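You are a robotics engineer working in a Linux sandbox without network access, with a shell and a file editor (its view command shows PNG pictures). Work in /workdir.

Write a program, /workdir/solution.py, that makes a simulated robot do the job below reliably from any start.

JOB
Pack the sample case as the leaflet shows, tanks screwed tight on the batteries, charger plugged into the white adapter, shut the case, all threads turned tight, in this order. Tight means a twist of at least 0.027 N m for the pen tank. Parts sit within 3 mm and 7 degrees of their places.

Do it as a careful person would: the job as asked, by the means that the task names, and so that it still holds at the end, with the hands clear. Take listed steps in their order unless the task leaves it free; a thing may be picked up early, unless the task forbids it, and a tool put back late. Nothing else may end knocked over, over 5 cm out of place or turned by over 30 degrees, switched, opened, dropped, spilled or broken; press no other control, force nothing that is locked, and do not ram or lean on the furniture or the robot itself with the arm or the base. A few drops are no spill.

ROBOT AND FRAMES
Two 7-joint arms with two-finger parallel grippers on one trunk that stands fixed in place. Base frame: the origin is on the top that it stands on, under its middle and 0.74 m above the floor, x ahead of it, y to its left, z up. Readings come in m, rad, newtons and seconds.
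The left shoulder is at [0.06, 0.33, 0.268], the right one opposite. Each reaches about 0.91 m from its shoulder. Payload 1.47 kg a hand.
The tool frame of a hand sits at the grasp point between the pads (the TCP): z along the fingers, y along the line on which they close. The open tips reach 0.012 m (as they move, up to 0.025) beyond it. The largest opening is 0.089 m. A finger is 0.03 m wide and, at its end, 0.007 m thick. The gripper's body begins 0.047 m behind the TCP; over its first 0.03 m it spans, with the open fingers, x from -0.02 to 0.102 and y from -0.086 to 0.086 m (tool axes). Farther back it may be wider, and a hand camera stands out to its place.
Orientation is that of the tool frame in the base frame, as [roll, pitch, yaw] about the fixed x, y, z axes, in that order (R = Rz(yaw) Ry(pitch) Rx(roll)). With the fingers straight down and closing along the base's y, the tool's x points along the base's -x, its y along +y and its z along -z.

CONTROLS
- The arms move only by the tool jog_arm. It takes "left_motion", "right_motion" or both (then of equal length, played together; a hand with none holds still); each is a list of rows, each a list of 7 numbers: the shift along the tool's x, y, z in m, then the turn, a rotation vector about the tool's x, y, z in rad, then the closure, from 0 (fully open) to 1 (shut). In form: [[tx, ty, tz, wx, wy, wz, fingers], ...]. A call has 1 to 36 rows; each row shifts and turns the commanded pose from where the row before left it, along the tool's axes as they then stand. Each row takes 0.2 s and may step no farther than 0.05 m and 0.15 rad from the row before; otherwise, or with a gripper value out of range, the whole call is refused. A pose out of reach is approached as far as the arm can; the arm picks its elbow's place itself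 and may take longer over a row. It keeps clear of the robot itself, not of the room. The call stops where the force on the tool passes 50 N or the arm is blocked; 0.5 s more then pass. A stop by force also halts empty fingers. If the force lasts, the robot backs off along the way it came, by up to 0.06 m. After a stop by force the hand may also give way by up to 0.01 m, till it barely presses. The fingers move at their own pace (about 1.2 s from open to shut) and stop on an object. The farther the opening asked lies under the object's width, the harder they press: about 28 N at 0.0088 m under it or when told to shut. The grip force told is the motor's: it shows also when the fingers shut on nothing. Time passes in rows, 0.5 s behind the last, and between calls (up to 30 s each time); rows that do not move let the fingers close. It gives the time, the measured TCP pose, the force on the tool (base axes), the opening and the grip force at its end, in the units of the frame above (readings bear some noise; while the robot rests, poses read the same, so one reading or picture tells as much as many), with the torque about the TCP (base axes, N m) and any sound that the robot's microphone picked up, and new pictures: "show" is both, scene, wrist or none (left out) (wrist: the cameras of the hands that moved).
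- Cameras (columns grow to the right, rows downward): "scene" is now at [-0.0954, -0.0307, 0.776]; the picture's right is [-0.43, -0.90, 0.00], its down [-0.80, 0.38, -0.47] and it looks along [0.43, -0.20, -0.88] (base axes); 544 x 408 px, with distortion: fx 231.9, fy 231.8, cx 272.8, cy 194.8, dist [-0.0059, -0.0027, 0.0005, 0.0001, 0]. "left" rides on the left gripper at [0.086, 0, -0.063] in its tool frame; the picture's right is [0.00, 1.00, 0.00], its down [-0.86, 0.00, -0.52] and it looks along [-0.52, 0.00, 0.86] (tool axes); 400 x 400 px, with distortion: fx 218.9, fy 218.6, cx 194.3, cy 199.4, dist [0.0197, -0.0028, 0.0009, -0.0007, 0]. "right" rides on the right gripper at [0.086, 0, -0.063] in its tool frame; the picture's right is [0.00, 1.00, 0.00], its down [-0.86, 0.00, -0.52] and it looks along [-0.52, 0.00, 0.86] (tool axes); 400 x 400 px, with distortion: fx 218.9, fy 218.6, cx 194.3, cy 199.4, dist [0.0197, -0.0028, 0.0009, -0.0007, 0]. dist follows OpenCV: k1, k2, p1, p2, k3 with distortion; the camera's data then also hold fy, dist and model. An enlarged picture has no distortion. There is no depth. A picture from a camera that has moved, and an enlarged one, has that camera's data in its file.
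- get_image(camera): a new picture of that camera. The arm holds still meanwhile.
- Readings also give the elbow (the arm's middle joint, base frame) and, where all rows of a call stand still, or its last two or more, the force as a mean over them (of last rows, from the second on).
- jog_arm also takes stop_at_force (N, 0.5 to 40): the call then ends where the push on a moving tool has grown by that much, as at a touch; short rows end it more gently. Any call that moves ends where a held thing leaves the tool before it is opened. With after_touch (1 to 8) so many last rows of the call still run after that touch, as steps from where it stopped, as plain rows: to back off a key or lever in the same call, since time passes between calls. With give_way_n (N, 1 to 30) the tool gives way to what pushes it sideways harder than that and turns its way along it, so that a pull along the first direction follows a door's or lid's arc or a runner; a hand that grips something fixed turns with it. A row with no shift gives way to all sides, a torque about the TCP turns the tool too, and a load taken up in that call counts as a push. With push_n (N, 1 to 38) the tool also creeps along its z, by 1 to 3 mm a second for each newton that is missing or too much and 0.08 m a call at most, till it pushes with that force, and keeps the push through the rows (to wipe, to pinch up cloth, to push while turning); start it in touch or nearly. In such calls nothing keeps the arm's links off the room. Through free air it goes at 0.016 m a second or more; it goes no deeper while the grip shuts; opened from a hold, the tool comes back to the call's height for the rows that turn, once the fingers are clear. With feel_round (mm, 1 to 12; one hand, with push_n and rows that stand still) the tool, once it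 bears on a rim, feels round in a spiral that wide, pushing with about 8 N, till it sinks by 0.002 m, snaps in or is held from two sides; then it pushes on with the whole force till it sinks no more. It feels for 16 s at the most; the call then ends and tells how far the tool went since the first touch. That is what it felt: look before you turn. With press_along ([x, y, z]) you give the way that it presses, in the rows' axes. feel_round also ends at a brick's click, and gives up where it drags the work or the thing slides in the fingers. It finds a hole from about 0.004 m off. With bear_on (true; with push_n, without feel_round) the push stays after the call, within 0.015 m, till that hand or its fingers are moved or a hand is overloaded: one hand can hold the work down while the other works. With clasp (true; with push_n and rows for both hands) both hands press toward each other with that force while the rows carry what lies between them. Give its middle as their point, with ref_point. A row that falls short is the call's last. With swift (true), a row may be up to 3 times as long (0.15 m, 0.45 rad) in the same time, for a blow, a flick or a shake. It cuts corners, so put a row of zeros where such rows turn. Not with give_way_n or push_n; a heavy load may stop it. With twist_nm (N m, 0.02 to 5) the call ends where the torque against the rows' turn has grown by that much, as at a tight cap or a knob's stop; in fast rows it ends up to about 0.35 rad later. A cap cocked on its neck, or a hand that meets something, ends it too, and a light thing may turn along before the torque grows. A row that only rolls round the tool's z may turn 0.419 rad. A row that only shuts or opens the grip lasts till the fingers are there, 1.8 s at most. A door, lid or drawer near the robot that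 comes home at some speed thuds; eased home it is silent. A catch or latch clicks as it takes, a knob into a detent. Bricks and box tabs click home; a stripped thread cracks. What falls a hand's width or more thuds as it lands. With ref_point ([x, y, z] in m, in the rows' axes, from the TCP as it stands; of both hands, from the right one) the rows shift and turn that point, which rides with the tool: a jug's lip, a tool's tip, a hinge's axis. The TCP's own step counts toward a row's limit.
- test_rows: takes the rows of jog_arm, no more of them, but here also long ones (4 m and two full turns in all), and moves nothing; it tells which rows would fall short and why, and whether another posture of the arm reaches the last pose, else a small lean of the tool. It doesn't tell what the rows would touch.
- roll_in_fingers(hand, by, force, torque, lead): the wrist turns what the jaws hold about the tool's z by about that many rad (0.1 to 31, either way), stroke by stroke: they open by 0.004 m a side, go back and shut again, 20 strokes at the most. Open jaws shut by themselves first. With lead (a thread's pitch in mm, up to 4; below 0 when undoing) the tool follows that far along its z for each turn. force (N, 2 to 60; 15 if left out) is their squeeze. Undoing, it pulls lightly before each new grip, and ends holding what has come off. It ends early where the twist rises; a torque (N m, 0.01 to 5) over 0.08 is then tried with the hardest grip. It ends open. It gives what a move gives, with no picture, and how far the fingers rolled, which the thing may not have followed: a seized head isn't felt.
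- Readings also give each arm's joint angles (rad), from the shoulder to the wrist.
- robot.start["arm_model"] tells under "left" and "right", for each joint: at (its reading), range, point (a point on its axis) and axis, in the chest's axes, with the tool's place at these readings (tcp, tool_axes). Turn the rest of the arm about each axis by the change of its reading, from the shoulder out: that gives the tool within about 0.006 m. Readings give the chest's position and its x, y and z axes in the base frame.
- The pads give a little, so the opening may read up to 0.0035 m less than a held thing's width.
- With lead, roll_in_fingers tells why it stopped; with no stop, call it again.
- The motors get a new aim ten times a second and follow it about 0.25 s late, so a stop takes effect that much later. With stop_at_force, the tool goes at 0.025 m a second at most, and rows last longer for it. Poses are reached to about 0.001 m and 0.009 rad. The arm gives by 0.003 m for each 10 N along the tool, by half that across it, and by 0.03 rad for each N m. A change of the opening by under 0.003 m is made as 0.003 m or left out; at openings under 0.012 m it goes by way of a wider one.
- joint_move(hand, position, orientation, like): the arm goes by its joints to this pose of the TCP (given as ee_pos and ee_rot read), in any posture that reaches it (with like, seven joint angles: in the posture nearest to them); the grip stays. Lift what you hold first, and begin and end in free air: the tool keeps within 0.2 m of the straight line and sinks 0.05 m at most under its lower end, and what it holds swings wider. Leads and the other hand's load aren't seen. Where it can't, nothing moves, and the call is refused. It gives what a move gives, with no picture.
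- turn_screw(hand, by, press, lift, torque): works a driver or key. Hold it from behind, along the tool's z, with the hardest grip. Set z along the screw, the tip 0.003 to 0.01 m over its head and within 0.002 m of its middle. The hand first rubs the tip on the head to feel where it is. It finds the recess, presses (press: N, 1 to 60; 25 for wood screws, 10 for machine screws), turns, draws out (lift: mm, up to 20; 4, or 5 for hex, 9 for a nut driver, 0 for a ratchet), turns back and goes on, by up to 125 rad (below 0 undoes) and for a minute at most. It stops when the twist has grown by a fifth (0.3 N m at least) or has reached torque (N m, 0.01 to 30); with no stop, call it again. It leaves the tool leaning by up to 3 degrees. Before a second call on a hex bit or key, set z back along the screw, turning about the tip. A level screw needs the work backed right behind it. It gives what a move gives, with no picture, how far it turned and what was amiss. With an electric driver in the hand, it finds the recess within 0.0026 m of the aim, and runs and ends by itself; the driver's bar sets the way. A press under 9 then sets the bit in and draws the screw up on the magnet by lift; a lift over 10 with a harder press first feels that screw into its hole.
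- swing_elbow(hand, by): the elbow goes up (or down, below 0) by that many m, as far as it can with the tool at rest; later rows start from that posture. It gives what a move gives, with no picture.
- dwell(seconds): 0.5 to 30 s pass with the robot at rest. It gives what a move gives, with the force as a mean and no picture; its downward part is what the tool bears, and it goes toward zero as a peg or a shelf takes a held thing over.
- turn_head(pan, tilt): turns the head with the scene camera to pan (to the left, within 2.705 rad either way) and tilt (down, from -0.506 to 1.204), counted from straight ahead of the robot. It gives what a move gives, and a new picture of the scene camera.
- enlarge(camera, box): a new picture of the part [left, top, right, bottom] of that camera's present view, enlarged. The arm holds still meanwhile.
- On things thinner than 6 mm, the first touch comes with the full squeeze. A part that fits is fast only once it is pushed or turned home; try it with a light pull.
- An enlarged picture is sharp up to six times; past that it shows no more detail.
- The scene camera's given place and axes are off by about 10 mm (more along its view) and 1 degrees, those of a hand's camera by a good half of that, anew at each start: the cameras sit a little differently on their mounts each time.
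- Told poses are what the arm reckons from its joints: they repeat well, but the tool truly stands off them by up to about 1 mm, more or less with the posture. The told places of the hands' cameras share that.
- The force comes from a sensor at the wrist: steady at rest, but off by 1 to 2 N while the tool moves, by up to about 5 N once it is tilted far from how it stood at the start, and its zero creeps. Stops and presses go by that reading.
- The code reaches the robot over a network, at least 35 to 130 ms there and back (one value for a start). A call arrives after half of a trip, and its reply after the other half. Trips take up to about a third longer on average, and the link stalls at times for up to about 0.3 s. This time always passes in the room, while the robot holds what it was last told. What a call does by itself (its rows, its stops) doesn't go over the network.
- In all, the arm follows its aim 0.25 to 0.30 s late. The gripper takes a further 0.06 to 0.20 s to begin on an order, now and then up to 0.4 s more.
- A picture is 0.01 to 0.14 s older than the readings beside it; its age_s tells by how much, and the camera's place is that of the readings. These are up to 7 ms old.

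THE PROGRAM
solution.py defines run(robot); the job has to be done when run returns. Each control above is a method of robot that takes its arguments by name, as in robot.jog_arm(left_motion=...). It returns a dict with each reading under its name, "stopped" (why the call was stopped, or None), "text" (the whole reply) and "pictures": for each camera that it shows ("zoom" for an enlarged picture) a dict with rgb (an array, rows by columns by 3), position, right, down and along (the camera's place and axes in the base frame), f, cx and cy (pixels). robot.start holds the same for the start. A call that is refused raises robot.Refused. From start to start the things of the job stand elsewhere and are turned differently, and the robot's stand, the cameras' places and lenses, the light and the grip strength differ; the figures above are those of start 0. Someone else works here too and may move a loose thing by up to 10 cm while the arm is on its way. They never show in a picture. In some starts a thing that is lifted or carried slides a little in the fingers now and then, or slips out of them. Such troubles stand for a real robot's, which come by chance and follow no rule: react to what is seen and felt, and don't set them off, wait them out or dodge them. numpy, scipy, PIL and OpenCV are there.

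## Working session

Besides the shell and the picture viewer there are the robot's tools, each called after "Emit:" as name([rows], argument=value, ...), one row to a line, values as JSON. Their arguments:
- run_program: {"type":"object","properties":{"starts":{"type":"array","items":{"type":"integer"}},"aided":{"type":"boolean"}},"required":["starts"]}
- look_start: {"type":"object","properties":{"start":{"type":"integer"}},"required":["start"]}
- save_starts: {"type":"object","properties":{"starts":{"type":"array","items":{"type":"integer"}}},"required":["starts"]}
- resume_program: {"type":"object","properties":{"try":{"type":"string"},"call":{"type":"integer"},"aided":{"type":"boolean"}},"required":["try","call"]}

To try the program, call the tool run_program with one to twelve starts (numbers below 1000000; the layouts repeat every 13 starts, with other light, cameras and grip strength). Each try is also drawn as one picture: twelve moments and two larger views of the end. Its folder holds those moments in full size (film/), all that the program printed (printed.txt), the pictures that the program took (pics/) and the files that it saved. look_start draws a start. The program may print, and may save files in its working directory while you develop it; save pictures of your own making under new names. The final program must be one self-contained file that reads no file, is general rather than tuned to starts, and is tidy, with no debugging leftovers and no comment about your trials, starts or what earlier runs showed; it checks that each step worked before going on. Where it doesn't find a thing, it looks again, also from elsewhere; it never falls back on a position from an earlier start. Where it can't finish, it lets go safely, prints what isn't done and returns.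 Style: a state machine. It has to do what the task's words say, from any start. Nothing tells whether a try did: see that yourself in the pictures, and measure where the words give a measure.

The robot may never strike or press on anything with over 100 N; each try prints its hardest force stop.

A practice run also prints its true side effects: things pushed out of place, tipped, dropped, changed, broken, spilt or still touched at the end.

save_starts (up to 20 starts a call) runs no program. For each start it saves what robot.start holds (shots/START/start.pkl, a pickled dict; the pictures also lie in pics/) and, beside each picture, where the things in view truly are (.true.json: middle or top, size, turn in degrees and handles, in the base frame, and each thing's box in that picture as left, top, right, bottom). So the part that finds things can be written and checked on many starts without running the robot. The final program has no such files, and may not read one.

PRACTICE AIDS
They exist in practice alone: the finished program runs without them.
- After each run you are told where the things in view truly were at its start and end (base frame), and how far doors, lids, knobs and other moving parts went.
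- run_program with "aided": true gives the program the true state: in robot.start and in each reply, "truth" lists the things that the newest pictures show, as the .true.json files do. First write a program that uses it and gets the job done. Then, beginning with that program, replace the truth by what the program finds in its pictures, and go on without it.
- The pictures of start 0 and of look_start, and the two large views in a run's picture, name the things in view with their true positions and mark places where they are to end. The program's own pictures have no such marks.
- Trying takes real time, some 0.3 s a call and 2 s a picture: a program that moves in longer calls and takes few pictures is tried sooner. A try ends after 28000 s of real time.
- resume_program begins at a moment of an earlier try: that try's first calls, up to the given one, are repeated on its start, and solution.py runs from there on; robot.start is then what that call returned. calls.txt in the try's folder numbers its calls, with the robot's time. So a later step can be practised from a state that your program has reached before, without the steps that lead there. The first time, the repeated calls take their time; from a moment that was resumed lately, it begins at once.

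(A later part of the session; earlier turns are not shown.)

```bash
cd /workdir && cat src/a_geom.py src/b_arm.py
```

```text
"""Pack the sample case as its leaflet shows and shut it.

The hand cameras are calibrated on their own fingers, every part is found by its colours and measured by
fitting its outline, and the arms move on routes that are checked against the lid, the room and each other.
Poses are 4 x 4 matrices in the base frame; lengths are in metres unless a table says millimetres.
"""
import itertools
from collections import Counter
from dataclasses import dataclass, field
from enum import Enum, auto

import cv2
import numpy as np
from scipy.sparse.csgraph import dijkstra
from scipy.spatial.transform import Rotation

MM = 0.001
DEG = np.pi / 180
UP = np.array([0.0, 0.0, 1.0])


class Trouble(Exception):
    """A step did not work; the state machine takes stock and tries it again."""


# ---------------------------------------------------------------- geometry

def shift(x=0.0, y=0.0, z=0.0):
    pose = np.eye(4)
    pose[:3, 3] = x, y, z
    return pose


def turn(x=0.0, y=0.0, z=0.0):
    pose = np.eye(4)
    pose[:3, :3] = cv2.Rodrigues(np.array([x, y, z], float))[0]
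    return pose


def inv(pose):
    return np.linalg.inv(pose)


def apply(pose, points):
    """Points (..., n, 3) carried by a pose or by a stack of poses."""
    points = np.asarray(points, float)
    if points.ndim == 1:
        return pose[..., :3, :3] @ points + pose[..., :3, 3]
    return points @ np.swapaxes(pose[..., :3, :3], -1, -2) + pose[..., None, :3, 3]


def unit(vectors):
    return vectors / np.maximum(np.linalg.norm(vectors, axis=-1, keepdims=True), 1e-12)


def rotvec(pose):
    return Rotation.from_matrix(pose[..., :3, :3]).as_rotvec()


def nudge(pose, change):
    """The pose shifted by change[:3] and turned about its origin by change[3:], both in the outer frame."""
    moved = turn(*change[3:]) @ pose
    moved[:3, 3] = pose[:3, 3] + change[:3]
    return moved


def offset(start, end):
    """The change that nudges start onto end."""
    return np.r_[end[:3, 3] - start[:3, 3], rotvec(end @ inv(start))]


def raised(pose, height):
    return shift(z=height) @ pose


def heading(vector):
    return np.arctan2(vector[1], vector[0])


def angle_between(a, b):
    return np.arccos(np.clip(unit(a) @ unit(b), -1, 1))


def frame(origin, x_axis, z_hint):
    """The pose with this origin and x axis whose z axis lies nearest to z_hint."""
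    x_axis = unit(np.asarray(x_axis, float))
    y_axis = unit(np.cross(z_hint, x_axis))
    pose = shift(*origin)
    pose[:3, :3] = np.c_[x_axis, y_axis, np.cross(x_axis, y_axis)]
    return pose


def pointing_down(yaw, lean=0.0):
    """Fingers down with the camera's side at this heading; the hand's top leans toward that side."""
    return turn(z=yaw) @ turn(x=np.pi) @ turn(y=-lean)


def box_distance(pose, half, points):
    """Signed distance of points from a box."""
    beyond = np.abs((points - pose[:3, 3]) @ pose[:3, :3]) - half
    return np.linalg.norm(np.maximum(beyond, 0), axis=-1) + np.minimum(beyond.max(-1), 0)


# ---------------------------------------------------------------- arms and routes

FULL_OPENING = 0.0887
# Balls round the right arm's links with all joints at zero, from its base: link, x, y, z, radius (mm).
LINK_BALLS = np.array([
    (0, 0, 0, 30, 64), (0, 0, 0, 90, 50), (0, 0, 0, 140, 50), (1, 0, 0, 200, 50), (1, 0, -10, 268, 56),
    (1, 0, 40, 268, 54), (2, 0, 110, 268, 28), (2, 0, 95, 315, 48), (2, 0, 85, 370, 50), (2, 0, 40, 390, 55),
    (2, 0, 0, 400, 55), (3, 0, 0, 470, 48), (3, 30, 0, 530, 50), (3, 52, 0, 561, 50), (3, 52, -40, 561, 50),
    (3, 40, 0, 590, 45), (4, 52, -85, 561, 48), (4, 30, -85, 620, 40), (4, -10, -50, 680, 50),
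    (4, -25, 0, 710, 48), (5, -25, 0, 770, 45), (5, -25, 20, 830, 40), (5, -25, 50, 903, 45),
    (6, -25, -20, 903, 45), (6, -65, -10, 900, 45), (6, -101, 0, 890, 42), (6, -101, 0, 940, 42),
    (7, -101, 0, 990, 40), (7, -101, 0, 1035, 43)])
# Balls round the gripper's body, the box on its back and its camera, in the tool frame: x, y, z, radius (mm).
BODY_BALLS = np.array([
    (0, 28, -70, 28), (0, -28, -70, 28), (0, 0, -70, 28), (0, 18, -100, 36), (0, -18, -100, 36),
    (-38, 0, -92, 22), (-38, 0, -110, 22), (93, 0, -75, 21), (65, 0, -97, 15)])
# Boxes round the head's foot and stalk, the leaflet's stand and the two walls: pose and half sizes.
ROOM = [(shift(-0.025, 0, 0.07), (0.07, 0.045, 0.07)), (shift(0.04, 0, 0.085), (0.035, 0.022, 0.022)),
        (shift(-0.06, -0.01, 0.4), (0.085, 0.04, 0.4)), (shift(-0.05, -0.64, 0.107) @ turn(y=-28 * DEG), (0.06, 0.24, 0.15)),
        (shift(0, 0.96, 0.5), (2, 0.5, 1)), (shift(-0.64, 0, 0.5), (0.5, 2, 1))]
WORK_AREA = np.array([(0.08, -0.82), (0.42, 0.30)])
TABLE_AREA = np.array([(0.08, -0.88), (0.48, 0.38)])
ROUTE_FLOOR = 0.045
ROUTE_MARGIN = 0.012
WORK_MARGIN = 0.007
NO_LOAD = np.zeros((0, 4))
NO_OTHER_ARM = np.full((1, 3), 9.0), np.zeros(1)


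def finger_tip(opening):
    """How far the finger tips reach beyond the TCP at this opening."""
    return np.sqrt(0.055 ** 2 - (0.035465 - (FULL_OPENING - opening) / 2) ** 2) - 0.030039


def finger_balls(opening):
    """Balls round the knuckles (first four) and the fingers, in the tool frame."""
    half, tip = opening / 2, finger_tip(opening)
    side = [(0, 0.033 + 0.7 * half, -0.042, 0.021), (0, 0.016 + half, -0.02, 0.017)]
    side += [(x, half + 0.005, tip - z, 0.0085) for x in (-0.008, 0.008) for z in (0.009, 0.026)]
    return np.array([(x, sign * y, z, r) for x, y, z, r in side for sign in (1, -1)])


class Arm:
    """Kinematics of one arm, for stacks of postures."""

    def __init__(self, start, side):
        model, chest = start["arm_model"][side], np.array(start["chest position"])
        self.mirror = 1 if side == "right" else -1
        self.reading, self.limits = np.array(model["at"]), np.array(model["range"])
        self.axes, self.points = unit(np.array(model["axis"], float)), np.array(model["point"]) + chest
        self.twists = np.zeros((7, 4, 4))
        for twist, axis, point in zip(self.twists, self.axes, self.points):
            twist[:3, :3] = np.cross(np.eye(3), axis)
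            twist[:3, 3] = np.cross(point, axis)
        self.tool_at_reading = frame(np.array(model["tcp"]) + chest, model["tool_axes"][0], model["tool_axes"][2])
        self.base = self.points[0] * (1, 1, 0)
        self.link_of = LINK_BALLS[:, 0]
        upright = LINK_BALLS[:, 1:4] * (MM, self.mirror * MM, MM) + self.base
        self.centres = apply(inv(self.links(np.zeros(7)))[self.link_of], upright[:, None])

    def links(self, joints):
        change = (joints - self.reading)[..., None, None]
        steps = np.eye(4) + np.sin(change) * self.twists + (1 - np.cos(change)) * (self.twists @ self.twists)
        poses = [np.broadcast_to(np.eye(4), steps.shape[:-3] + (4, 4))]
        for joint in range(7):
            poses.append(poses[-1] @ steps[..., joint, :, :])
        return np.stack(poses, -3)

    def tool(self, joints):
        return self.links(joints)[..., 7, :, :] @ self.tool_at_reading

    def balls(self, joints, tool_balls):
        """Centres and radii of the balls of the links, followed by those that ride with the tool."""
        links = self.links(joints)
        on_links = apply(links[..., self.link_of, :, :], self.centres)[..., 0, :]
        on_tool = apply(links[..., 7, :, :] @ self.tool_at_reading, tool_balls[:, :3])
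        return np.concatenate([on_links, on_tool], -2), np.r_[LINK_BALLS[:, 4] * MM, tool_balls[:, 3]]

    def solve(self, goal, joints, rounds):
        """The postures nearest to the given ones that put the tool at the goal, and which of them get there."""
        for _ in range(rounds):
            links = self.links(joints)
            tool = links[:, 7] @ self.tool_at_reading
            axes = (links[:, :7, :3, :3] @ self.axes[:, :, None])[..., 0]
            levers = tool[:, None, :3, 3] - apply(links[:, :7], self.points[:, None])[:, :, 0]
            error = np.c_[goal[..., :3, 3] - tool[:, :3, 3],
                          0.3 * rotvec(goal[..., :3, :3] @ np.swapaxes(tool[:, :3, :3], 1, 2))]
            effect = np.concatenate([np.cross(axes, levers), 0.3 * axes], 2)
            step = (effect @ np.linalg.solve(np.swapaxes(effect, 1, 2) @ effect + 1e-4 * np.eye(6),
                                             error[..., None]))[..., 0]
            step /= np.maximum(1, np.abs(step).max(1, keepdims=True) / 0.5)
            joints = np.clip(joints + step, self.limits[:, 0] + 0.08, self.limits[:, 1] - 0.08)
        return joints, np.linalg.norm(error, axis=1) < 1.5 * MM

    def seeds(self, goal):
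        """Rough postures with the elbow up, from which to solve for a goal."""
        bearing = self.mirror * heading(apply(goal, (0, 0, -0.2)) - self.base)
        return np.array([(bearing - elbow, -0.3, elbow, 2.3, wrist, 1.2, roll) for elbow in (-1.2, -0.6, 0, 0.6, 1.2)
                         for wrist in (-1.2, 0, 1.2) for roll in (-2.0, 0, 2.0)])


class Planner:
    """Clearance, postures and routes of one arm among boxes and the balls of the other arm."""

    def __init__(self, arm, joints, opening, load, boxes, others):
        self.arm, self.joints, self.boxes, self.others = arm, joints, boxes, others
        self.loaded = len(load) > 0
        self.tool_balls = np.vstack([BODY_BALLS * MM, finger_balls(opening), load])
        link_of = np.r_[arm.link_of, np.full(len(self.tool_balls), 8)]
        self.tips = np.arange(len(link_of)) >= len(LINK_BALLS) + len(BODY_BALLS) + 4
        self.moving = link_of >= 2
        near, far = link_of[:, None], link_of[None]
        self.pairs = np.nonzero((near <= 2) & (far >= 5) | (near <= 4) & (far >= 7) | (near == 5) & (far == 8))

    def clearance(self, joints, working=False):
        """The least gap of each posture. At work the fingers may go down among the parts and to the other hand."""
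        centres, radii = self.arm.balls(joints, self.tool_balls)
        first, second = self.pairs
        own = np.linalg.norm(centres[:, first] - centres[:, second], axis=-1) - radii[first] - radii[second]
        gaps = np.min([box_distance(pose, half, centres) for pose, half in self.boxes], 0)
        away = centres[..., 2] - 0.02
        squares = (centres ** 2).sum(-1)[..., None] - 2 * centres @ self.others[0].T + (self.others[0] ** 2).sum(-1)
        away = np.minimum(away, (np.sqrt(np.abs(squares)) - self.others[1]).min(-1))
        gaps = np.minimum(gaps, np.where(self.tips & working, np.inf, away)) - radii
        return np.minimum(gaps[:, self.moving].min(1), own.min(1))

    def lowest(self, joints):
        centres, radii = self.arm.balls(joints, self.tool_balls)
        return (centres[..., 2] - radii)[:, self.moving].min(1)

    def follow(self, joints, poses):
        """Where straight moves through the poses lead from each posture, and the least gap on the way."""
        least = self.clearance(joints, working=True)
        for start, end in zip(poses, poses[1:]):
            change = offset(start, end)
            count = int(max(np.linalg.norm(change[:3]) / 0.03, np.linalg.norm(change[3:]) / 0.15)) + 1
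            for step in range(1, count + 1):
                joints, reached = self.arm.solve(nudge(start, change * step / count), joints, 3)
                least = np.where(reached, np.minimum(least, self.clearance(joints, working=True)), -1)
        return joints, least

    def postures(self, poses, margin=ROUTE_MARGIN):
        """(cost, posture) at the first pose, best first, from which the others are reached in straight moves."""
        joints, reached = self.arm.solve(poses[0], np.vstack([self.joints, self.arm.seeds(poses[0])]), 22)
        joints = joints[reached]
        if not len(joints):
            return []
        ends, gaps = self.follow(joints, poses)
        slack = np.minimum(np.abs(joints[..., None] - self.arm.limits), np.abs(ends[..., None] - self.arm.limits))
        costs = (60 * np.maximum(0.035 - gaps, 0) + 2 * np.maximum(0.4 - slack.min((1, 2)), 0)
                 + 0.1 * np.abs(joints - self.joints).max(1) + 0.15 * np.abs(joints[:, 2])
                 + 0.1 * np.abs(joints[:, 4]) + np.maximum(0.3 - joints[:, 5], 0))
        return [(costs[k], joints[k]) for k in np.argsort(costs) if gaps[k] >= margin]

    def route(self, goal):
        """Postures that lead to the goal on straight lines of the joints, or None. A load stays low over the table."""
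        ends = np.array([self.joints, goal])
        places = self.arm.tool(ends)[:, :3, 3]
        margin = min(ROUTE_MARGIN, self.clearance(ends).min() - 2 * MM)
        floor = min(ROUTE_FLOOR, self.lowest(ends).min() - 2 * MM)
        low = np.minimum(WORK_AREA[0], places[:, :2].min(0) - 0.01)
        high = np.maximum(WORK_AREA[1], places[:, :2].max(0) + 0.01)
        random = np.random.default_rng(0)
        for count, headroom in ((0, 0.04), (60, 0.04), (150, 0.08), (200, 0.25), (400, 0.35)):
            ceiling = places[:, 2].max() + (headroom if self.loaded else headroom + 0.15)

            def free(joints):
                at = self.arm.tool(joints)[:, :3, 3]
                over_table = (at[:, :2] > low).all(1) & (at[:, :2] < high).all(1)
                return ((self.clearance(joints) >= margin) & (self.lowest(joints) > floor) & (at[:, 2] < ceiling)
                        & (over_table | (not self.loaded)))

            nodes = ends
            if count:
                share = np.clip(random.uniform(-0.2, 1.2, (count, 1)), 0, 1)
                seeds = ends[0] + share * (ends[1] - ends[0]) + random.normal(0, 0.1 + headroom, (count, 7))
                vias = self.arm.tool(seeds)
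                vias[:, :2, 3] += random.normal(0, 0.06, (count, 2))
                vias[:, 2, 3] = random.uniform(places[:, 2].min(), ceiling, count)
                joints = self.arm.solve(vias, seeds, 6)[0]
                nodes = np.vstack([ends, joints[free(joints)]])
            path = self._shortest(nodes, free)
            if path:
                return path
        return None

    @staticmethod
    def _shortest(nodes, free):
        """The shortest free way from the first node to the second; edges are checked only when they are needed."""
        weights = np.linalg.norm((nodes[:, None] - nodes) * (1, 1, 0.7, 1, 0.5, 0.7, 0.4), axis=-1) ** 1.2 + 0.1
        checked = set()
        for _ in range(250):
            lengths, before = dijkstra(weights, indices=1, return_predecessors=True)
            if np.isinf(lengths[0]):
                return None
            path = [0]
            while path[-1] != 1:
                path.append(before[path[-1]])
            for a, b in sorted(set(zip(path, path[1:])) - checked):
                if not free(np.linspace(nodes[a], nodes[b], int(np.abs(nodes[a] - nodes[b]).max() / 0.04) + 2)).all():
                    weights[a, b] = weights[b, a] = 0
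                    break
                checked.add((a, b))
            else:
                return list(nodes[path[1:]])
        return None
```

```bash
cd /workdir && cat src/c_shapes.py src/d_vision.py src/e_models.py src/f_parts.py
```

```text
# ---------------------------------------------------------------- shapes

SIDES = np.arange(24) * 2 * np.pi / 24


def ring(half_y, half_z=None, corner=None):
    """A rounded rectangle or a circle, as its reach (mm) toward each of the SIDES."""
    half_z = half_y if half_z is None else half_z
    corner = min(half_y, half_z) if corner is None else corner
    return (half_y - corner) * np.abs(np.cos(SIDES)) + (half_z - corner) * np.abs(np.sin(SIDES)) + corner


def along(corners, spacing, closed=False):
    """Evenly spaced points of a polygon, and its direction at each."""
    corners = np.vstack([corners, corners[:1]]) if closed else np.asarray(corners, float)
    legs = np.diff(corners, axis=0)
    ends = np.cumsum(np.linalg.norm(legs, axis=1))
    count = int(ends[-1] / spacing + 0.5)
    run = (np.arange(count) + 0.5) * ends[-1] / max(count, 1)
    leg = np.searchsorted(ends, run)
    return corners[leg + 1] - unit(legs)[leg] * (ends[leg] - run)[:, None], unit(legs)[leg]


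class Shape:
    """Coloured convex solids, each lofted between two sections along x: (colour, x0, section0, x1, section1) in mm."""

    def __init__(self, solids):
        self.solids = solids
        self.colours = np.array([solid[0] for solid in solids] + ["outside"])
        half = (SIDES[1] - SIDES[0]) / 2
        planes, corners = [], []
        for _, x0, section0, x1, section1 in solids:
            slope = (section1 - section0) / (x1 - x0)
            sides = np.c_[-slope, np.cos(SIDES), np.sin(SIDES), (section0 - slope * x0) * MM]
            planes.append(np.vstack([sides, (-1, 0, 0, -x0 * MM), (1, 0, 0, x1 * MM)]))
            corners.append([np.c_[np.full(len(SIDES), x),
                                  (np.roll(reach, -1) * -np.sin(SIDES) + reach * np.sin(SIDES + 2 * half)),
                                  (np.roll(reach, -1) * np.cos(SIDES) - reach * np.cos(SIDES + 2 * half))]
                            * (MM, MM / np.sin(2 * half), MM / np.sin(2 * half))
                            for x, reach in ((x0, section0), (x1, section1))])
        self.planes, self.corners = np.array(planes), np.array(corners)
        self.low, self.high = self.corners.min((0, 1, 2)), self.corners.max((0, 1, 2))
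        self.middle, self.size = (self.low + self.high) / 2, self.high - self.low

    def __add__(self, other):
        return Shape(self.solids + other.solids)

    def cast(self, eye, points, grown=0.0):
        """Along the sight lines from the eye to the points: how far the shape is, and which solid (-1: none)."""
        room = (self.planes[..., 3] + grown - self.planes[..., :3] @ eye).astype(np.float32)[..., None]
        rate = (self.planes[..., :3] @ unit(points - eye).T + 1e-9).astype(np.float32)
        depth = room / rate
        enter, leave = np.where(rate < 0, depth, 0).max(1), np.where(rate > 0, depth, np.inf).min(1)
        enter = np.where(enter < leave, enter, np.inf)
        return enter.min(0), np.where(np.isfinite(enter.min(0)), enter.argmin(0), -1)

    def outline(self, eye, spacing=1.2 * MM):
        """The colour borders that the eye sees: points, directions across them, and the colours on both sides."""
        lines = []
        for solid, (planes, (first, last)) in enumerate(zip(self.planes, self.corners)):
            facing = planes[:len(SIDES), :3] @ eye > planes[:len(SIDES), 3]
            pieces = [along(first, spacing, True), along(last, spacing, True)]
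            pieces += [along([first[k], last[k]], spacing) for k in np.nonzero(facing != np.roll(facing, -1))[0]]
            lines += [(points, tangents, np.full(len(points), solid)) for points, tangents in pieces]
        points, tangents, own = (np.concatenate(column) for column in zip(*lines))
        across = unit(np.cross(tangents, points - eye))
        depth, solid = (a.reshape(2, -1) for a in self.cast(eye, np.vstack([points - 0.15 * MM * across,
                                                                           points + 0.15 * MM * across])))
        open_view = (solid == own) | (depth > np.linalg.norm(points - eye, axis=1) - 0.5 * MM)
        colours = self.colours[solid]
        keep = (solid == own).any(0) & open_view.all(0) & (colours[0] != colours[1])
        return points[keep], across[keep], colours[:, keep]

    def balls(self):
        """Balls along x that fill the shape."""
        radius = min(self.size.min(), self.size[0]) / 2
        count = int(self.size[0] / radius)
        return np.array([(x, 0, 0, radius) for x in np.linspace(self.low[0] + radius, self.high[0] - radius, count)])

    def points(self, pose):
        return apply(pose, self.corners.reshape(-1, 3))


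def turned(*stations):
    """A round shape from (x, radius, colour up to the next station) in mm."""
    return Shape([(colour, x0, ring(r0), x1, ring(r1))
                  for (x0, r0, colour), (x1, r1, _) in zip(stations, stations[1:]) if x1 > x0])


def block(colour, x0, x1, half_y, half_z, corner):
    """A box with rounded edges."""
    steps = [(corner * (1 - np.cos(angle)), corner * (1 - np.sin(angle))) for angle in (12 * DEG, 45 * DEG, 78 * DEG)]
    stations = [(x0 + x, cut) for x, cut in steps] + [(x1 - x, cut) for x, cut in steps[::-1]]
    stations = [(x, ring(half_y - cut, half_z - cut, corner - cut)) for x, cut in stations]
    return Shape([(colour, *first, *last) for first, last in zip(stations, stations[1:])])


def battery_shape(colour):
    return turned((-82.1, 6, colour), (-81.1, 7, "metal"), (-78.2, 7, colour), (-6.05, 7, "metal"), (-0.5, 7, "metal"),
                  (0, 6.5, None))


def bottle_shape(colour):
    return turned((0, 8.05, "cream"), (1.45, 9.5, "cream"), (4.15, 9.5, colour), (36.15, 9.5, "cream"),
                  (39.6, 9.5, "cream"), (42.1, 7.3, colour), (59.5, 7.3, colour), (62.1, 4.9, None))


TANK = turned((-4.65, 2, "metal"), (-3.75, 2.9, "metal"), (0, 2.9, None), (0, 6.3, "metal"), (0.75, 7.05, "metal"),
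              (9.1, 7.05, "blue"), (41.1, 7.05, "metal"), (45.6, 7.05, "metal"), (47.15, 5.5, None),
              (47.15, 4.5, "black"), (61.5, 4.5, "black"), (62.15, 3.85, None))
CAR_ADAPTER = turned((0, 10.8, "black"), (1.65, 12.45, "black"), (5.25, 12.45, "orange"), (8, 12.45, "black"),
                     (19.1, 12.45, "black"), (20.1, 11.45, None), (20.1, 9.5, "black"), (52.2, 9.5, "black"),
                     (55.3, 6.8, None), (55.3, 2.4, "metal"), (57.5, 2.4, "metal"), (58, 1.9, None))
CHARGER = (block("black", -33.65, 0, 9.9, 6.9, 2.5) + turned((-34.05, 5.55, "metal"), (-33, 5.55, None))
           + turned((-34.1, 3.35, "black"), (-33, 3.35, None))
           + Shape([("white", -0.1, ring(6.05, 2.3, 0), 9.1, ring(6.05, 2.3, 0)),
                    ("white", 9.1, ring(6.05, 2.3, 0), 9.9, ring(5.45, 1.7, 0))]))
ADAPTER = block("white", 0, 40, 15, 12, 1.2) + Shape([("hole", -0.05, ring(6.4, 2.65, 0), 1, ring(6.4, 2.65, 0))])
TIN = turned((0, 15.5, "orange"), (0.5, 16, "orange"), (18.8, 16, "orange"), (19.85, 14.9, None))
COIL = (turned((0, 6, "outside"), (8, 6, None), (9.7, 7.2, "metal"), (9.8, 7.2, None), (9.8, 6.47, "metal"),
               (19.1, 6.47, None), (19.1, 6.65, "navy"), (20.6, 6.65, None), (20.6, 6.47, "white"), (21.1, 6.47, "white"),
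               (22, 5.55, None)) + turned((21, 2.53, "black"), (22.05, 2.53, None)))


def finger_boxes(opening):
    """The two fingers' plates and backings in the tool frame: middle and half sizes."""
    tip = finger_tip(opening)
    return [((0, sign * (opening / 2 + y), tip - z), half) for sign in (1, -1)
            for y, z, half in ((0.0035, 0.03, (0.016, 0.0035, 0.03)), (0.012, 0.043, (0.008, 0.006, 0.035)))]


def hidden_by_fingers(tool, opening, eye, points, margin=0.8 * MM):
    """Which sight lines pass through a finger, or close by one, be it before the point or behind it."""
    eye, points = apply(inv(tool), eye), apply(inv(tool), points)
    rate = points - eye + 1e-12
    hidden = np.zeros(len(points), bool)
    for middle, half in finger_boxes(opening):
        a, b = (np.subtract(middle, half) - margin - eye) / rate, (np.add(middle, half) + margin - eye) / rate
        hidden |= np.minimum(a, b).max(1) < np.maximum(a, b).min(1)
    return hidden


# ---------------------------------------------------------------- vision

# Colours against the boards' grey, as logarithms: brightness, red over green, green over blue.
PALETTE = {"red": (-0.5, 0.88, -0.09), "yellow": (0, 0.12, 0.72), "green": (-0.4, -0.79, 0.3), "brown": (-0.6, 0.29, 0.22),
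           "purple": (-0.45, 0.27, -0.54), "blue": (0.1, -0.28, -0.13), "orange": (-0.2, 0.37, 0.62)}
# Colours told by their contrast with what lies beside them: the step in brightness, and their tint.
SHADES = {"white": (0.25, 0, 0), "cream": (0.25, 0.05, 0.16), "black": (-0.2, 0, 0)}


class Picture:
    """An undistorted picture with its camera's pose (x right, y down, z along the view)."""

    def __init__(self, shot, pose, grey=0.0):
        self.pose, self.eye, self.maps = pose, pose[:3, 3], {}
        self.focal, self.centre = shot["f"], np.array([shot["cx"], shot["cy"]])
        self.size = np.array(shot["rgb"].shape[1::-1])
        self.tones = np.log(cv2.GaussianBlur(shot["rgb"].astype(np.float32), (0, 0), 0.8) + 12) - np.float32(grey)

    def pixels(self, points):
        local = (points - self.eye) @ self.pose[:3, :3]
        return self.centre + self.focal * local[..., :2] / np.maximum(local[..., 2:], 0.01)

    def shows(self, pixels, border=2):
        return ((pixels > border) & (pixels < self.size - 1 - border)).all(-1)

    def conceals(self, points, hidden):
        """Which points lie outside the picture or, by hidden(eye, points), behind something."""
        return ~self.shows(self.pixels(points), 3) | hidden(self.eye, points)

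    def on_level(self, pixels, height):
        """Where the sight lines of the pixels meet a level plane."""
        rays = np.c_[(pixels - self.centre) / self.focal, np.ones(len(pixels))] @ self.pose[:3, :3].T
        return self.eye + rays * (height - self.eye[2]) / np.minimum(rays[:, 2:], -1e-3)

    def sample(self, image, pixels):
        pixels = pixels.astype(np.float32)
        return cv2.remap(image, pixels[..., 0], pixels[..., 1], cv2.INTER_LINEAR, borderMode=cv2.BORDER_REPLICATE)

    def grey(self):
        """The tone of the boards and the foam: of all that is not dark in the work area, the less yellow part."""
        pixels = self.pixels(work_grid(4 * MM, 0.0))
        tones = self.sample(self.tones, pixels[None, self.shows(pixels, 40)])[0]
        tones = tones[tones.mean(1) > np.percentile(tones.mean(1), 80) - 0.8]
        yellow = tones[:, 0] - tones[:, 2]
        return np.median(tones[yellow < np.percentile(yellow, 10) + 0.12], 0)

    def likeness(self, colour):
        """A map of how well each pixel agrees with a colour; a step of 1 is a clear border."""
        if colour not in self.maps:
            light, tint = self.tones.mean(2), -np.diff(self.tones) @ np.complex64([1, 1j])
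            if colour in SHADES:
                step, *wanted = SHADES[colour]
                self.maps[colour] = light / step - np.abs(tint - complex(*wanted)) / 0.2
            else:
                brightness, *wanted = PALETTE[colour]
                ratio = tint / complex(*wanted)
                self.maps[colour] = (np.clip((np.abs(ratio) - 0.4) / 0.25, 0, 1)
                                     * np.exp(-(np.angle(ratio) / 0.25) ** 2 - ((light - brightness) / 0.9) ** 2))
        return self.maps[colour]

    def edges(self, points, across, brighter, reach):
        """For each outline point the strongest edge near it: its pixel, its normal and a weight.

        brighter is +1 or -1 where the picture is known to get brighter or darker across the outline, else 0.
        """
        pixels = self.pixels(points)
        tangent = unit(self.pixels(points + 0.1 * MM * np.cross(unit(points - self.eye), across)) - pixels)
        normal = np.c_[tangent[:, 1], -tangent[:, 0]]
        normal *= np.sign(((self.pixels(points + 0.1 * MM * across) - pixels) * normal).sum(1, keepdims=True))
        steps = np.arange(-reach - 2, reach + 2.01, 0.5)
        lines = pixels[:, None] + steps[:, None] * normal[:, None]
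        profile = np.mean([self.sample(self.tones, lines + side * tangent[:, None]) for side in (-1.5, 0, 1.5)], 0)
        profile = np.exp(profile) / np.exp(profile.mean(1, keepdims=True))
        slope, steps = profile[:, 2:] - profile[:, :-2], steps[1:-1]
        strength = np.linalg.norm(slope, axis=2) * (slope.sum(2) * brighter[:, None] >= 0)
        before, here, after = strength[:, :-2], strength[:, 1:-1], strength[:, 2:]
        merit = np.sqrt(here) * (here >= before) * (here > after) * np.exp(-(steps[1:-1] / reach) ** 2)
        best = np.arange(len(points)), merit.argmax(1)
        a, b, c = before[best], here[best], after[best]
        found = steps[1:-1][best[1]] + 0.25 * (a - c) / np.minimum(a - 2 * b + c, -1e-9)
        weight = np.clip(b / 0.08 - 0.25, 0, 1) * (merit[best] > 0) * self.shows(pixels, 3)
        return pixels + np.clip(found, -reach - 1, reach + 1)[:, None] * normal, normal, weight


def fit(views, pose, spread, reach, axes=np.eye(3), prior=None, pivot=(0, 0, 0)):
    """Lay a model's outline on the edges of pictures; gives the pose and the share of the outline that was found.

    views holds (picture, outline) pairs, where outline(picture, pose) gives the points, their directions across
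    and the brighter side in the model's frame. spread tells how far the pose may lie from the prior (three
    shifts along the axes, three turns about the model's pivot), and reach how far off edges are sought at first.
    """
    prior = pose if prior is None else prior
    scale = np.kron(np.eye(2), axes.T) / np.array(spread)[:, None]
    stiffness, share, to_pivot = scale.T @ scale, 0.0, shift(*pivot)
    for stage, shrink in enumerate((1, 0.7, 0.45, 0.3, 0.2, 0.12)):
        if stage % 2 == 0:
            outlines = [outline(picture, pose) for picture, outline in views]
        matches = []
        for (picture, _), (points, across, brighter) in zip(views, outlines):
            if len(points) < 8:
                return prior, 0.0
            density = picture.focal / np.linalg.norm(apply(pose, points.mean(0)) - picture.eye)
            near = max(2.0, shrink * reach * density)
            found = picture.edges(apply(pose, points), across @ pose[:3, :3].T, brighter, near)
            matches.append((picture, points, *found, near, max(0.3, 0.06 * MM * density)))
        for _ in range(3):
            normal_matrix, agreeing = stiffness.copy(), []
            gradient = stiffness @ offset(prior @ to_pivot, pose @ to_pivot)
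            for picture, points, pixels, normal, weight, near, noise in matches:
                placed = apply(pose, points)
                local = (placed - picture.eye) @ picture.pose[:3, :3]
                misfit = ((picture.pixels(placed) - pixels) * normal).sum(1)
                effect = np.c_[normal, -(normal * local[:, :2]).sum(1) / local[:, 2]] @ picture.pose[:3, :3].T
                effect *= picture.focal / local[:, 2:]
                effect = np.c_[effect, np.cross(placed - apply(pose, pivot), effect)]
                trust = weight / (1 + (misfit / max(2 * noise, near / 3)) ** 2) ** 2 * 40 / len(points) / noise ** 2
                normal_matrix += effect.T @ (effect * trust[:, None])
                gradient += effect.T @ (trust * misfit)
                agreeing.append((weight > 0) & (np.abs(misfit) < 3 * noise))
            pose = nudge(pose @ to_pivot, -np.linalg.solve(normal_matrix, gradient)) @ inv(to_pivot)
            share = np.concatenate(agreeing).mean()
    return pose, share


def shape_outline(shape, hidden):
    """The outline function of a part; hidden(eye, points) tells which points other things hide."""
    def outline(picture, pose):
        points, across, colours = shape.outline(apply(inv(pose), picture.eye))
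        shade = 1.0 * np.isin(colours, ("white", "cream")) - np.isin(colours, ("black", "navy", "hole"))
        keep = ~picture.conceals(apply(pose, points), hidden)
        return points[keep], across[keep], np.sign(shade[1] - shade[0])[keep]
    return outline


def in_batches(score, poses):
    return np.concatenate([np.zeros(0)] + [score(poses[k:k + 4000]) for k in range(0, len(poses), 4000)])


def spread_out(places, stances):
    """Each of the stances at each of the places."""
    poses = np.repeat(np.array(stances)[None], len(places), 0)
    poses[..., :3, 3] += places[:, None]
    return poses.reshape(-1, 4, 4)


def search(score, poses, moves, keep=8):
    """The best poses by a score: the given ones are ranked, then the best are improved by ever smaller moves."""
    mixes = np.array(list(itertools.product((0, -1, 1), repeat=len(moves)))) @ np.array(moves)
    poses = poses[np.argsort(-in_batches(score, poses))[:keep]]
    for size in (1, 0.5, 0.5, 0.25):
        tries = np.repeat(poses[:, None], len(mixes), 1)
        tries[..., :3, :3] = Rotation.from_rotvec(size * mixes[:, 3:]).as_matrix() @ tries[..., :3, :3]
        tries[..., :3, 3] += size * mixes[:, :3]
        values = score(tries.reshape(-1, 4, 4)).reshape(len(poses), -1)
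        poses, values = tries[np.arange(len(poses)), values.argmax(1)], values.max(1)
    order = np.argsort(-values)
    return poses[order], values[order]


def lattice(pose, moves, counts):
    """The pose nudged by all whole multiples of the moves, up to counts either way."""
    mixes = np.array(list(itertools.product(*[range(-count, count + 1) for count in counts]))) @ np.array(moves)
    poses = np.tile(pose, (len(mixes), 1, 1))
    poses[:, :3, :3] = Rotation.from_rotvec(mixes[:, 3:]).as_matrix() @ pose[:3, :3]
    poses[:, :3, 3] += mixes[:, :3]
    return poses


def contrast_score(picture, points, across, brighter, width):
    """A score of poses: how far the picture gets brighter and darker across an outline as it should."""
    grey = picture.tones.mean(2)

    def score(poses):
        inner, outer = (picture.sample(grey, picture.pixels(apply(poses, points + side * width * across)))
                        for side in (-1, 1))
        return np.clip((outer - inner) * brighter, -0.3, 0.3).mean(1) / 0.3
    return score


def colour_score(picture, shape, eye, width, hidden=None):
    """A score of poses: how far the shape's colours, as seen from an eye in its frame, begin and end where they should."""
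    points, across, _ = shape.outline(eye, 1.5 * width)
    pairs = np.array([points - width * across, points + width * across])
    colours = shape.colours[shape.cast(eye, pairs.reshape(-1, 3))[1]].reshape(2, -1)
    usable = (colours[0] != colours[1]) & (~(hidden(pairs[0]) | hidden(pairs[1])) if hidden else True)
    groups = [(colour, np.concatenate([pairs[:, usable & (colours[0] == colour)], pairs[::-1, usable & (colours[1] == colour)]], 1))
              for colour in (*PALETTE, *SHADES)]
    groups = [(colour, samples) for colour, samples in groups if samples.size]
    weights = np.sqrt([samples.size for _, samples in groups])

    def score(poses):
        total = np.zeros(len(poses))
        for (colour, samples), weight in zip(groups, weights):
            inside, outside = (picture.sample(picture.likeness(colour), picture.pixels(apply(poses, side))) for side in samples)
            total += weight / weights.sum() * np.clip(inside - outside, -1, 1).mean(1)
        return total
    return score


def work_grid(spacing, height):
    """Points all over the part of the table where things may lie."""
    (x0, y0), (x1, y1) = TABLE_AREA
    return np.stack(np.meshgrid(np.arange(x0, x1, spacing), np.arange(y0, y1, spacing), height), -1).reshape(-1, 3)


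def match(picture, shape, pose, steps, counts, width, hidden, axes=np.eye(3), pivot=None):
    """The pose near the given one at which the shape's colours agree best with the picture, and its score.

    The pose is tried up to counts steps away: three shifts along the axes and three turns about the pivot.
    """
    to_pivot = shift(*(shape.middle if pivot is None else pivot))
    searched = np.nonzero(counts)[0]
    moves = (np.kron(np.eye(2), axes.T) * np.array(steps)[:, None])[searched]
    score = colour_score(picture, shape, apply(inv(pose), picture.eye), width,
                         lambda points: picture.conceals(apply(pose, points), hidden))
    poses, values = search(lambda poses: score(poses @ inv(to_pivot)),
                           lattice(pose @ to_pivot, moves, np.array(counts)[searched]), moves, 3)
    return poses[0] @ inv(to_pivot), values[0]


def stitch(shots):
    """One shot from enlarged shots of the same view; the first is its top left part and the last its bottom right."""
    first, last = shots[0], shots[-1]
    size = [int(len(last["rgb"]) + first[key] - last[key]) - 2 for key in ("cx", "cy")]
    canvas = np.zeros((size[1], size[0], 3), np.uint8)
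    for shot in shots:
        scale = first["f"] / shot["f"]
        onto = np.array([[scale, 0, first["cx"] - scale * shot["cx"]], [0, scale, first["cy"] - scale * shot["cy"]]])
        cv2.warpAffine(shot["rgb"], onto, size, canvas, cv2.INTER_LINEAR, cv2.BORDER_TRANSPARENT)
    return {**first, "rgb": canvas}


# ---------------------------------------------------------------- the fingers and the case as the cameras see them

# Straight edges of a finger (mm): from and to (x, y beyond the pad's face, z beyond the tip), and the way out.
FINGER_EDGES = [((16.05, 6.98, -14), (16.05, 6.98, -5), (1, 1, 0)), ((15.17, 2.8, -1.8), (15.17, 6.2, -1.8), (1, 0, 1)),
                ((-11, 0.06, -1.57), (10, 0.06, -1.57), (0, -1, 1)),
                ((-14.56, 0.06, -30), (-14.56, 0.06, -6), (-1, -1, 0)),
                ((7.99, 13.96, -27), (7.99, 13.96, -14), (1, 1, 0))]

FOAM_TOP = 0.026
HINGE_X = -0.0895
BOTTLE_ROWS = (13.55, -24.45, -62.5, -100.5)
PEN_ROWS = (63.55, 31.55)
COIL_ROWS = (107.55, 81.55, 55.55)
# Openings in the foam (mm; x toward the case's front, y to its left): x0, x1, y0, y1, or x, y and radius.
POCKETS = ([(x - 7.72, x + 7.72, -113.4, 32.4) for x in PEN_ROWS]
           + [(12.5, 80.5, -66.5, -38.5), (14.35, 40.75, 88.75, 110.35), (17.05, 38.05, 50.7, 88.75),
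              (3.55, 51.55, 60.55, 82.55), (-33.75, 0.3, 46.85, 68.3), (-75.25, -33.75, 41.9, 73.3),
              (-39.5, -17.5, -119.6, 34.55)]
           + [(-50.9, -7.7, y - 10.25, y + 10.25) for y in BOTTLE_ROWS]
           + [(-71.25, -50.9, y - 8, y + 8) for y in BOTTLE_ROWS])
ROUND_POCKETS = [(63.5, y, 6.67) for y in COIL_ROWS] + [(-50.5, 100.6, 16.7)]


def finger_outline(opening):
    pieces = []
    for (start, end, out), sign in itertools.product(FINGER_EDGES, (1, -1)):
        points, tangents = along((np.array([start, end]) * MM + (0, opening / 2, finger_tip(opening))) * (1, sign, 1), MM)
        pieces.append((points, tangents, np.tile(np.multiply(out, (1, sign, 1)), (len(points), 1))))
    points, tangents, out = (np.concatenate(column) for column in zip(*pieces))

    def outline(picture, pose):
        across = unit(np.cross(tangents, points - apply(inv(pose), picture.eye)))
        keep = picture.shows(picture.pixels(apply(pose, points)))
        return points[keep], across[keep], np.sign((across * out).sum(1))[keep]
    return outline


def in_pockets(points, grown=0.0):
    """In how many of the foam's openings each point of the case lies."""
    x, y = points[..., 0] / MM, points[..., 1] / MM
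    return (sum((x > x0 - grown) & (x < x1 + grown) & (y > y0 - grown) & (y < y1 + grown) for x0, x1, y0, y1 in POCKETS)
            + sum(np.hypot(x - cx, y - cy) < radius + grown for cx, cy, radius in ROUND_POCKETS))


def pocket_rims():
    """Points on the rims of the openings, and the way from each onto the foam."""
    rims = [along(np.array([(x0, y0, 0), (x1, y0, 0), (x1, y1, 0), (x0, y1, 0)]) * MM, 2.5 * MM, True)
            for x0, x1, y0, y1 in POCKETS]
    rims += [along(np.c_[x + radius * np.cos(SIDES), y + radius * np.sin(SIDES), 0 * SIDES] * MM, 2 * MM, True)
             for x, y, radius in ROUND_POCKETS]
    points, tangents = (np.concatenate(column) for column in zip(*rims))
    out = np.cross(tangents, UP)
    keep = np.all([(in_pockets(points + MM * (out + side * tangents)) == 0)
                   & (in_pockets(points + MM * (side * tangents - out)) > 0) for side in (-1.2, 1.2)], 0)
    border, way = along(np.array([(-85.4, -122.4, 0), (84.5, -122.4, 0), (84.5, 121.6, 0), (-85.4, 121.6, 0)]) * MM, 4 * MM)
    return np.vstack([points[keep], border]), np.vstack([out[keep], np.cross(UP, way)])


RIM_POINTS, RIM_OUT = pocket_rims()


def case_outline(hidden):
    def outline(picture, pose):
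        keep = ~picture.conceals(apply(pose, RIM_POINTS), hidden)
        return RIM_POINTS[keep], RIM_OUT[keep], np.ones(keep.sum())
    return outline


# ---------------------------------------------------------------- the parts

UPRIGHT = turn(y=-90 * DEG)
RACK_HEIGHT = 0.02
BOTTLE_COLOURS = ("red", "yellow", "green", "brown")
PEN_COLOURS = ("white", "purple")


def placed_at(x, y, z, yaw):
    """A pose from millimetres and degrees."""
    return shift(x * MM, y * MM, z * MM) @ turn(z=yaw * DEG)


@dataclass(eq=False)
class Grip:
    """A pose of the tool in a part's frame, the width between the pads there, and how much worse than the best it is."""
    pose: np.ndarray
    width: float
    drawback: float


def grips(width, *ways, base=np.eye(4), flipped=2.5):
    """Grips from above on something that lies along x, each with the camera toward either end.

    A way is (place of the finger's middle along x, depth of its lowest point under the axis, lean of the hand's top
    toward +x) in mm and degrees. The camera sees the part best from the side that the hand leans away from.
    """
    found = []
    for flip, (rank, (place, depth, lean)) in itertools.product((1, -1), enumerate(ways)):
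        side, lean = flip * (1 if lean <= 0 else -1), lean * DEG
        height = 4 + 12 * abs(np.sin(lean)) - 4 * np.cos(lean) - depth
        pose = shift(place * MM, 0, height * MM) @ pointing_down(np.pi * (side < 0), lean * side)
        found.append(Grip(base @ pose @ shift(z=-finger_tip(width * MM)), width * MM, 0.6 * rank + (flipped if flip < 0 else 0)))
    return found


@dataclass(eq=False)
class Part:
    """A thing to pack, and what is known of it.

    seat is its place in the case's frame, mate the part that is still to be joined to it, and pose where it last
    rested. mark tells its ends apart: a spot, the way that the spot faces, and a step from it onto plain colour.
    """
    name: str
    shape: Shape
    colour: str
    grips: list
    seat: np.ndarray = None
    mate: object = None
    is_round: bool = True
    stands: bool = False
    mark: tuple = None
    spare_grips: list = field(default_factory=list)
    drop: float = 0.0
    pose: np.ndarray = None
    known: bool = False
    loose: bool = False
    packed: bool = False

    @property
    def centre(self):
        return apply(self.pose, self.shape.middle)

    def join_mate(self):
        self.shape, self.mate = self.shape + self.mate.shape, None


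def make_parts():
    """The parts in the leaflet's order. The seats of pens and bottles are set once their tags have been read."""
    battery = grips(14, (-15.5, 6, -25), (-14, 7, -35), (-33.5, 4.5, 25), (-34, 6, 35))
    tank = grips(14, (27.5, 6, -25), (27.5, 6, -15), (10.5, 5, 20), flipped=np.inf)
    bottle = grips(19, (28.5, 5, -30), (29.5, 6, -35), (28, 4, -25), (30.5, 6, -45))
    adapter = Part("white adapter", ADAPTER, "white", grips(30, (18, 0, -55), (18, 0, -60), flipped=np.inf), is_round=False,
                   mark=((0, 0, 0), (-1, 0, 0), (0, 0, 0.007)),
                   spare_grips=grips(40, (0, 3, 0), (0, 3, -20), (0, 3, 20), (0, 3, -35), (0, 3, 35),
                                     base=placed_at(20, 0, 0, 90), flipped=0.5))
    parts = [Part(f"{colour} battery", battery_shape(colour), colour, battery, mate=Part(f"tank {number}", TANK, "blue", tank),
                  mark=((-0.016, 0, 0.007), UP, (0.006, 0, 0))) for number, colour in enumerate(PEN_COLOURS, 1)]
    parts += [Part("car adapter", CAR_ADAPTER, "black", grips(19.6, (45.5, 5, -25), (46.5, 5, -35)),
                   placed_at(27.55, 109.55, 1.7, -90)),
              Part("charger", CHARGER, "black", grips(20, (-9, 4, -45), (-10, 4, -52), flipped=np.inf),
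                   placed_at(-34.5, 57.6, 0.6, 180), adapter, is_round=False, drop=3.4 * MM)]
    parts += [Part(f"{colour} bottle", bottle_shape(colour), colour, bottle) for colour in BOTTLE_COLOURS]
    parts += [Part("tin", TIN, "orange", grips(31.6, (6, 0, -40), (6, 0, -33), (6, 0, -48), base=shift(0.0095) @ inv(UPRIGHT)),
                   placed_at(-50.5, 100.6, -6.7, 180) @ UPRIGHT, stands=True)]
    parts += [Part(f"coil {number}", COIL, "white", grips(13, (0, 0, 0), base=shift(0.011) @ inv(UPRIGHT), flipped=0),
                   placed_at(63.5, y, -7.7, 90) @ UPRIGHT, stands=True) for number, y in enumerate(COIL_ROWS, 1)]
    return parts
```

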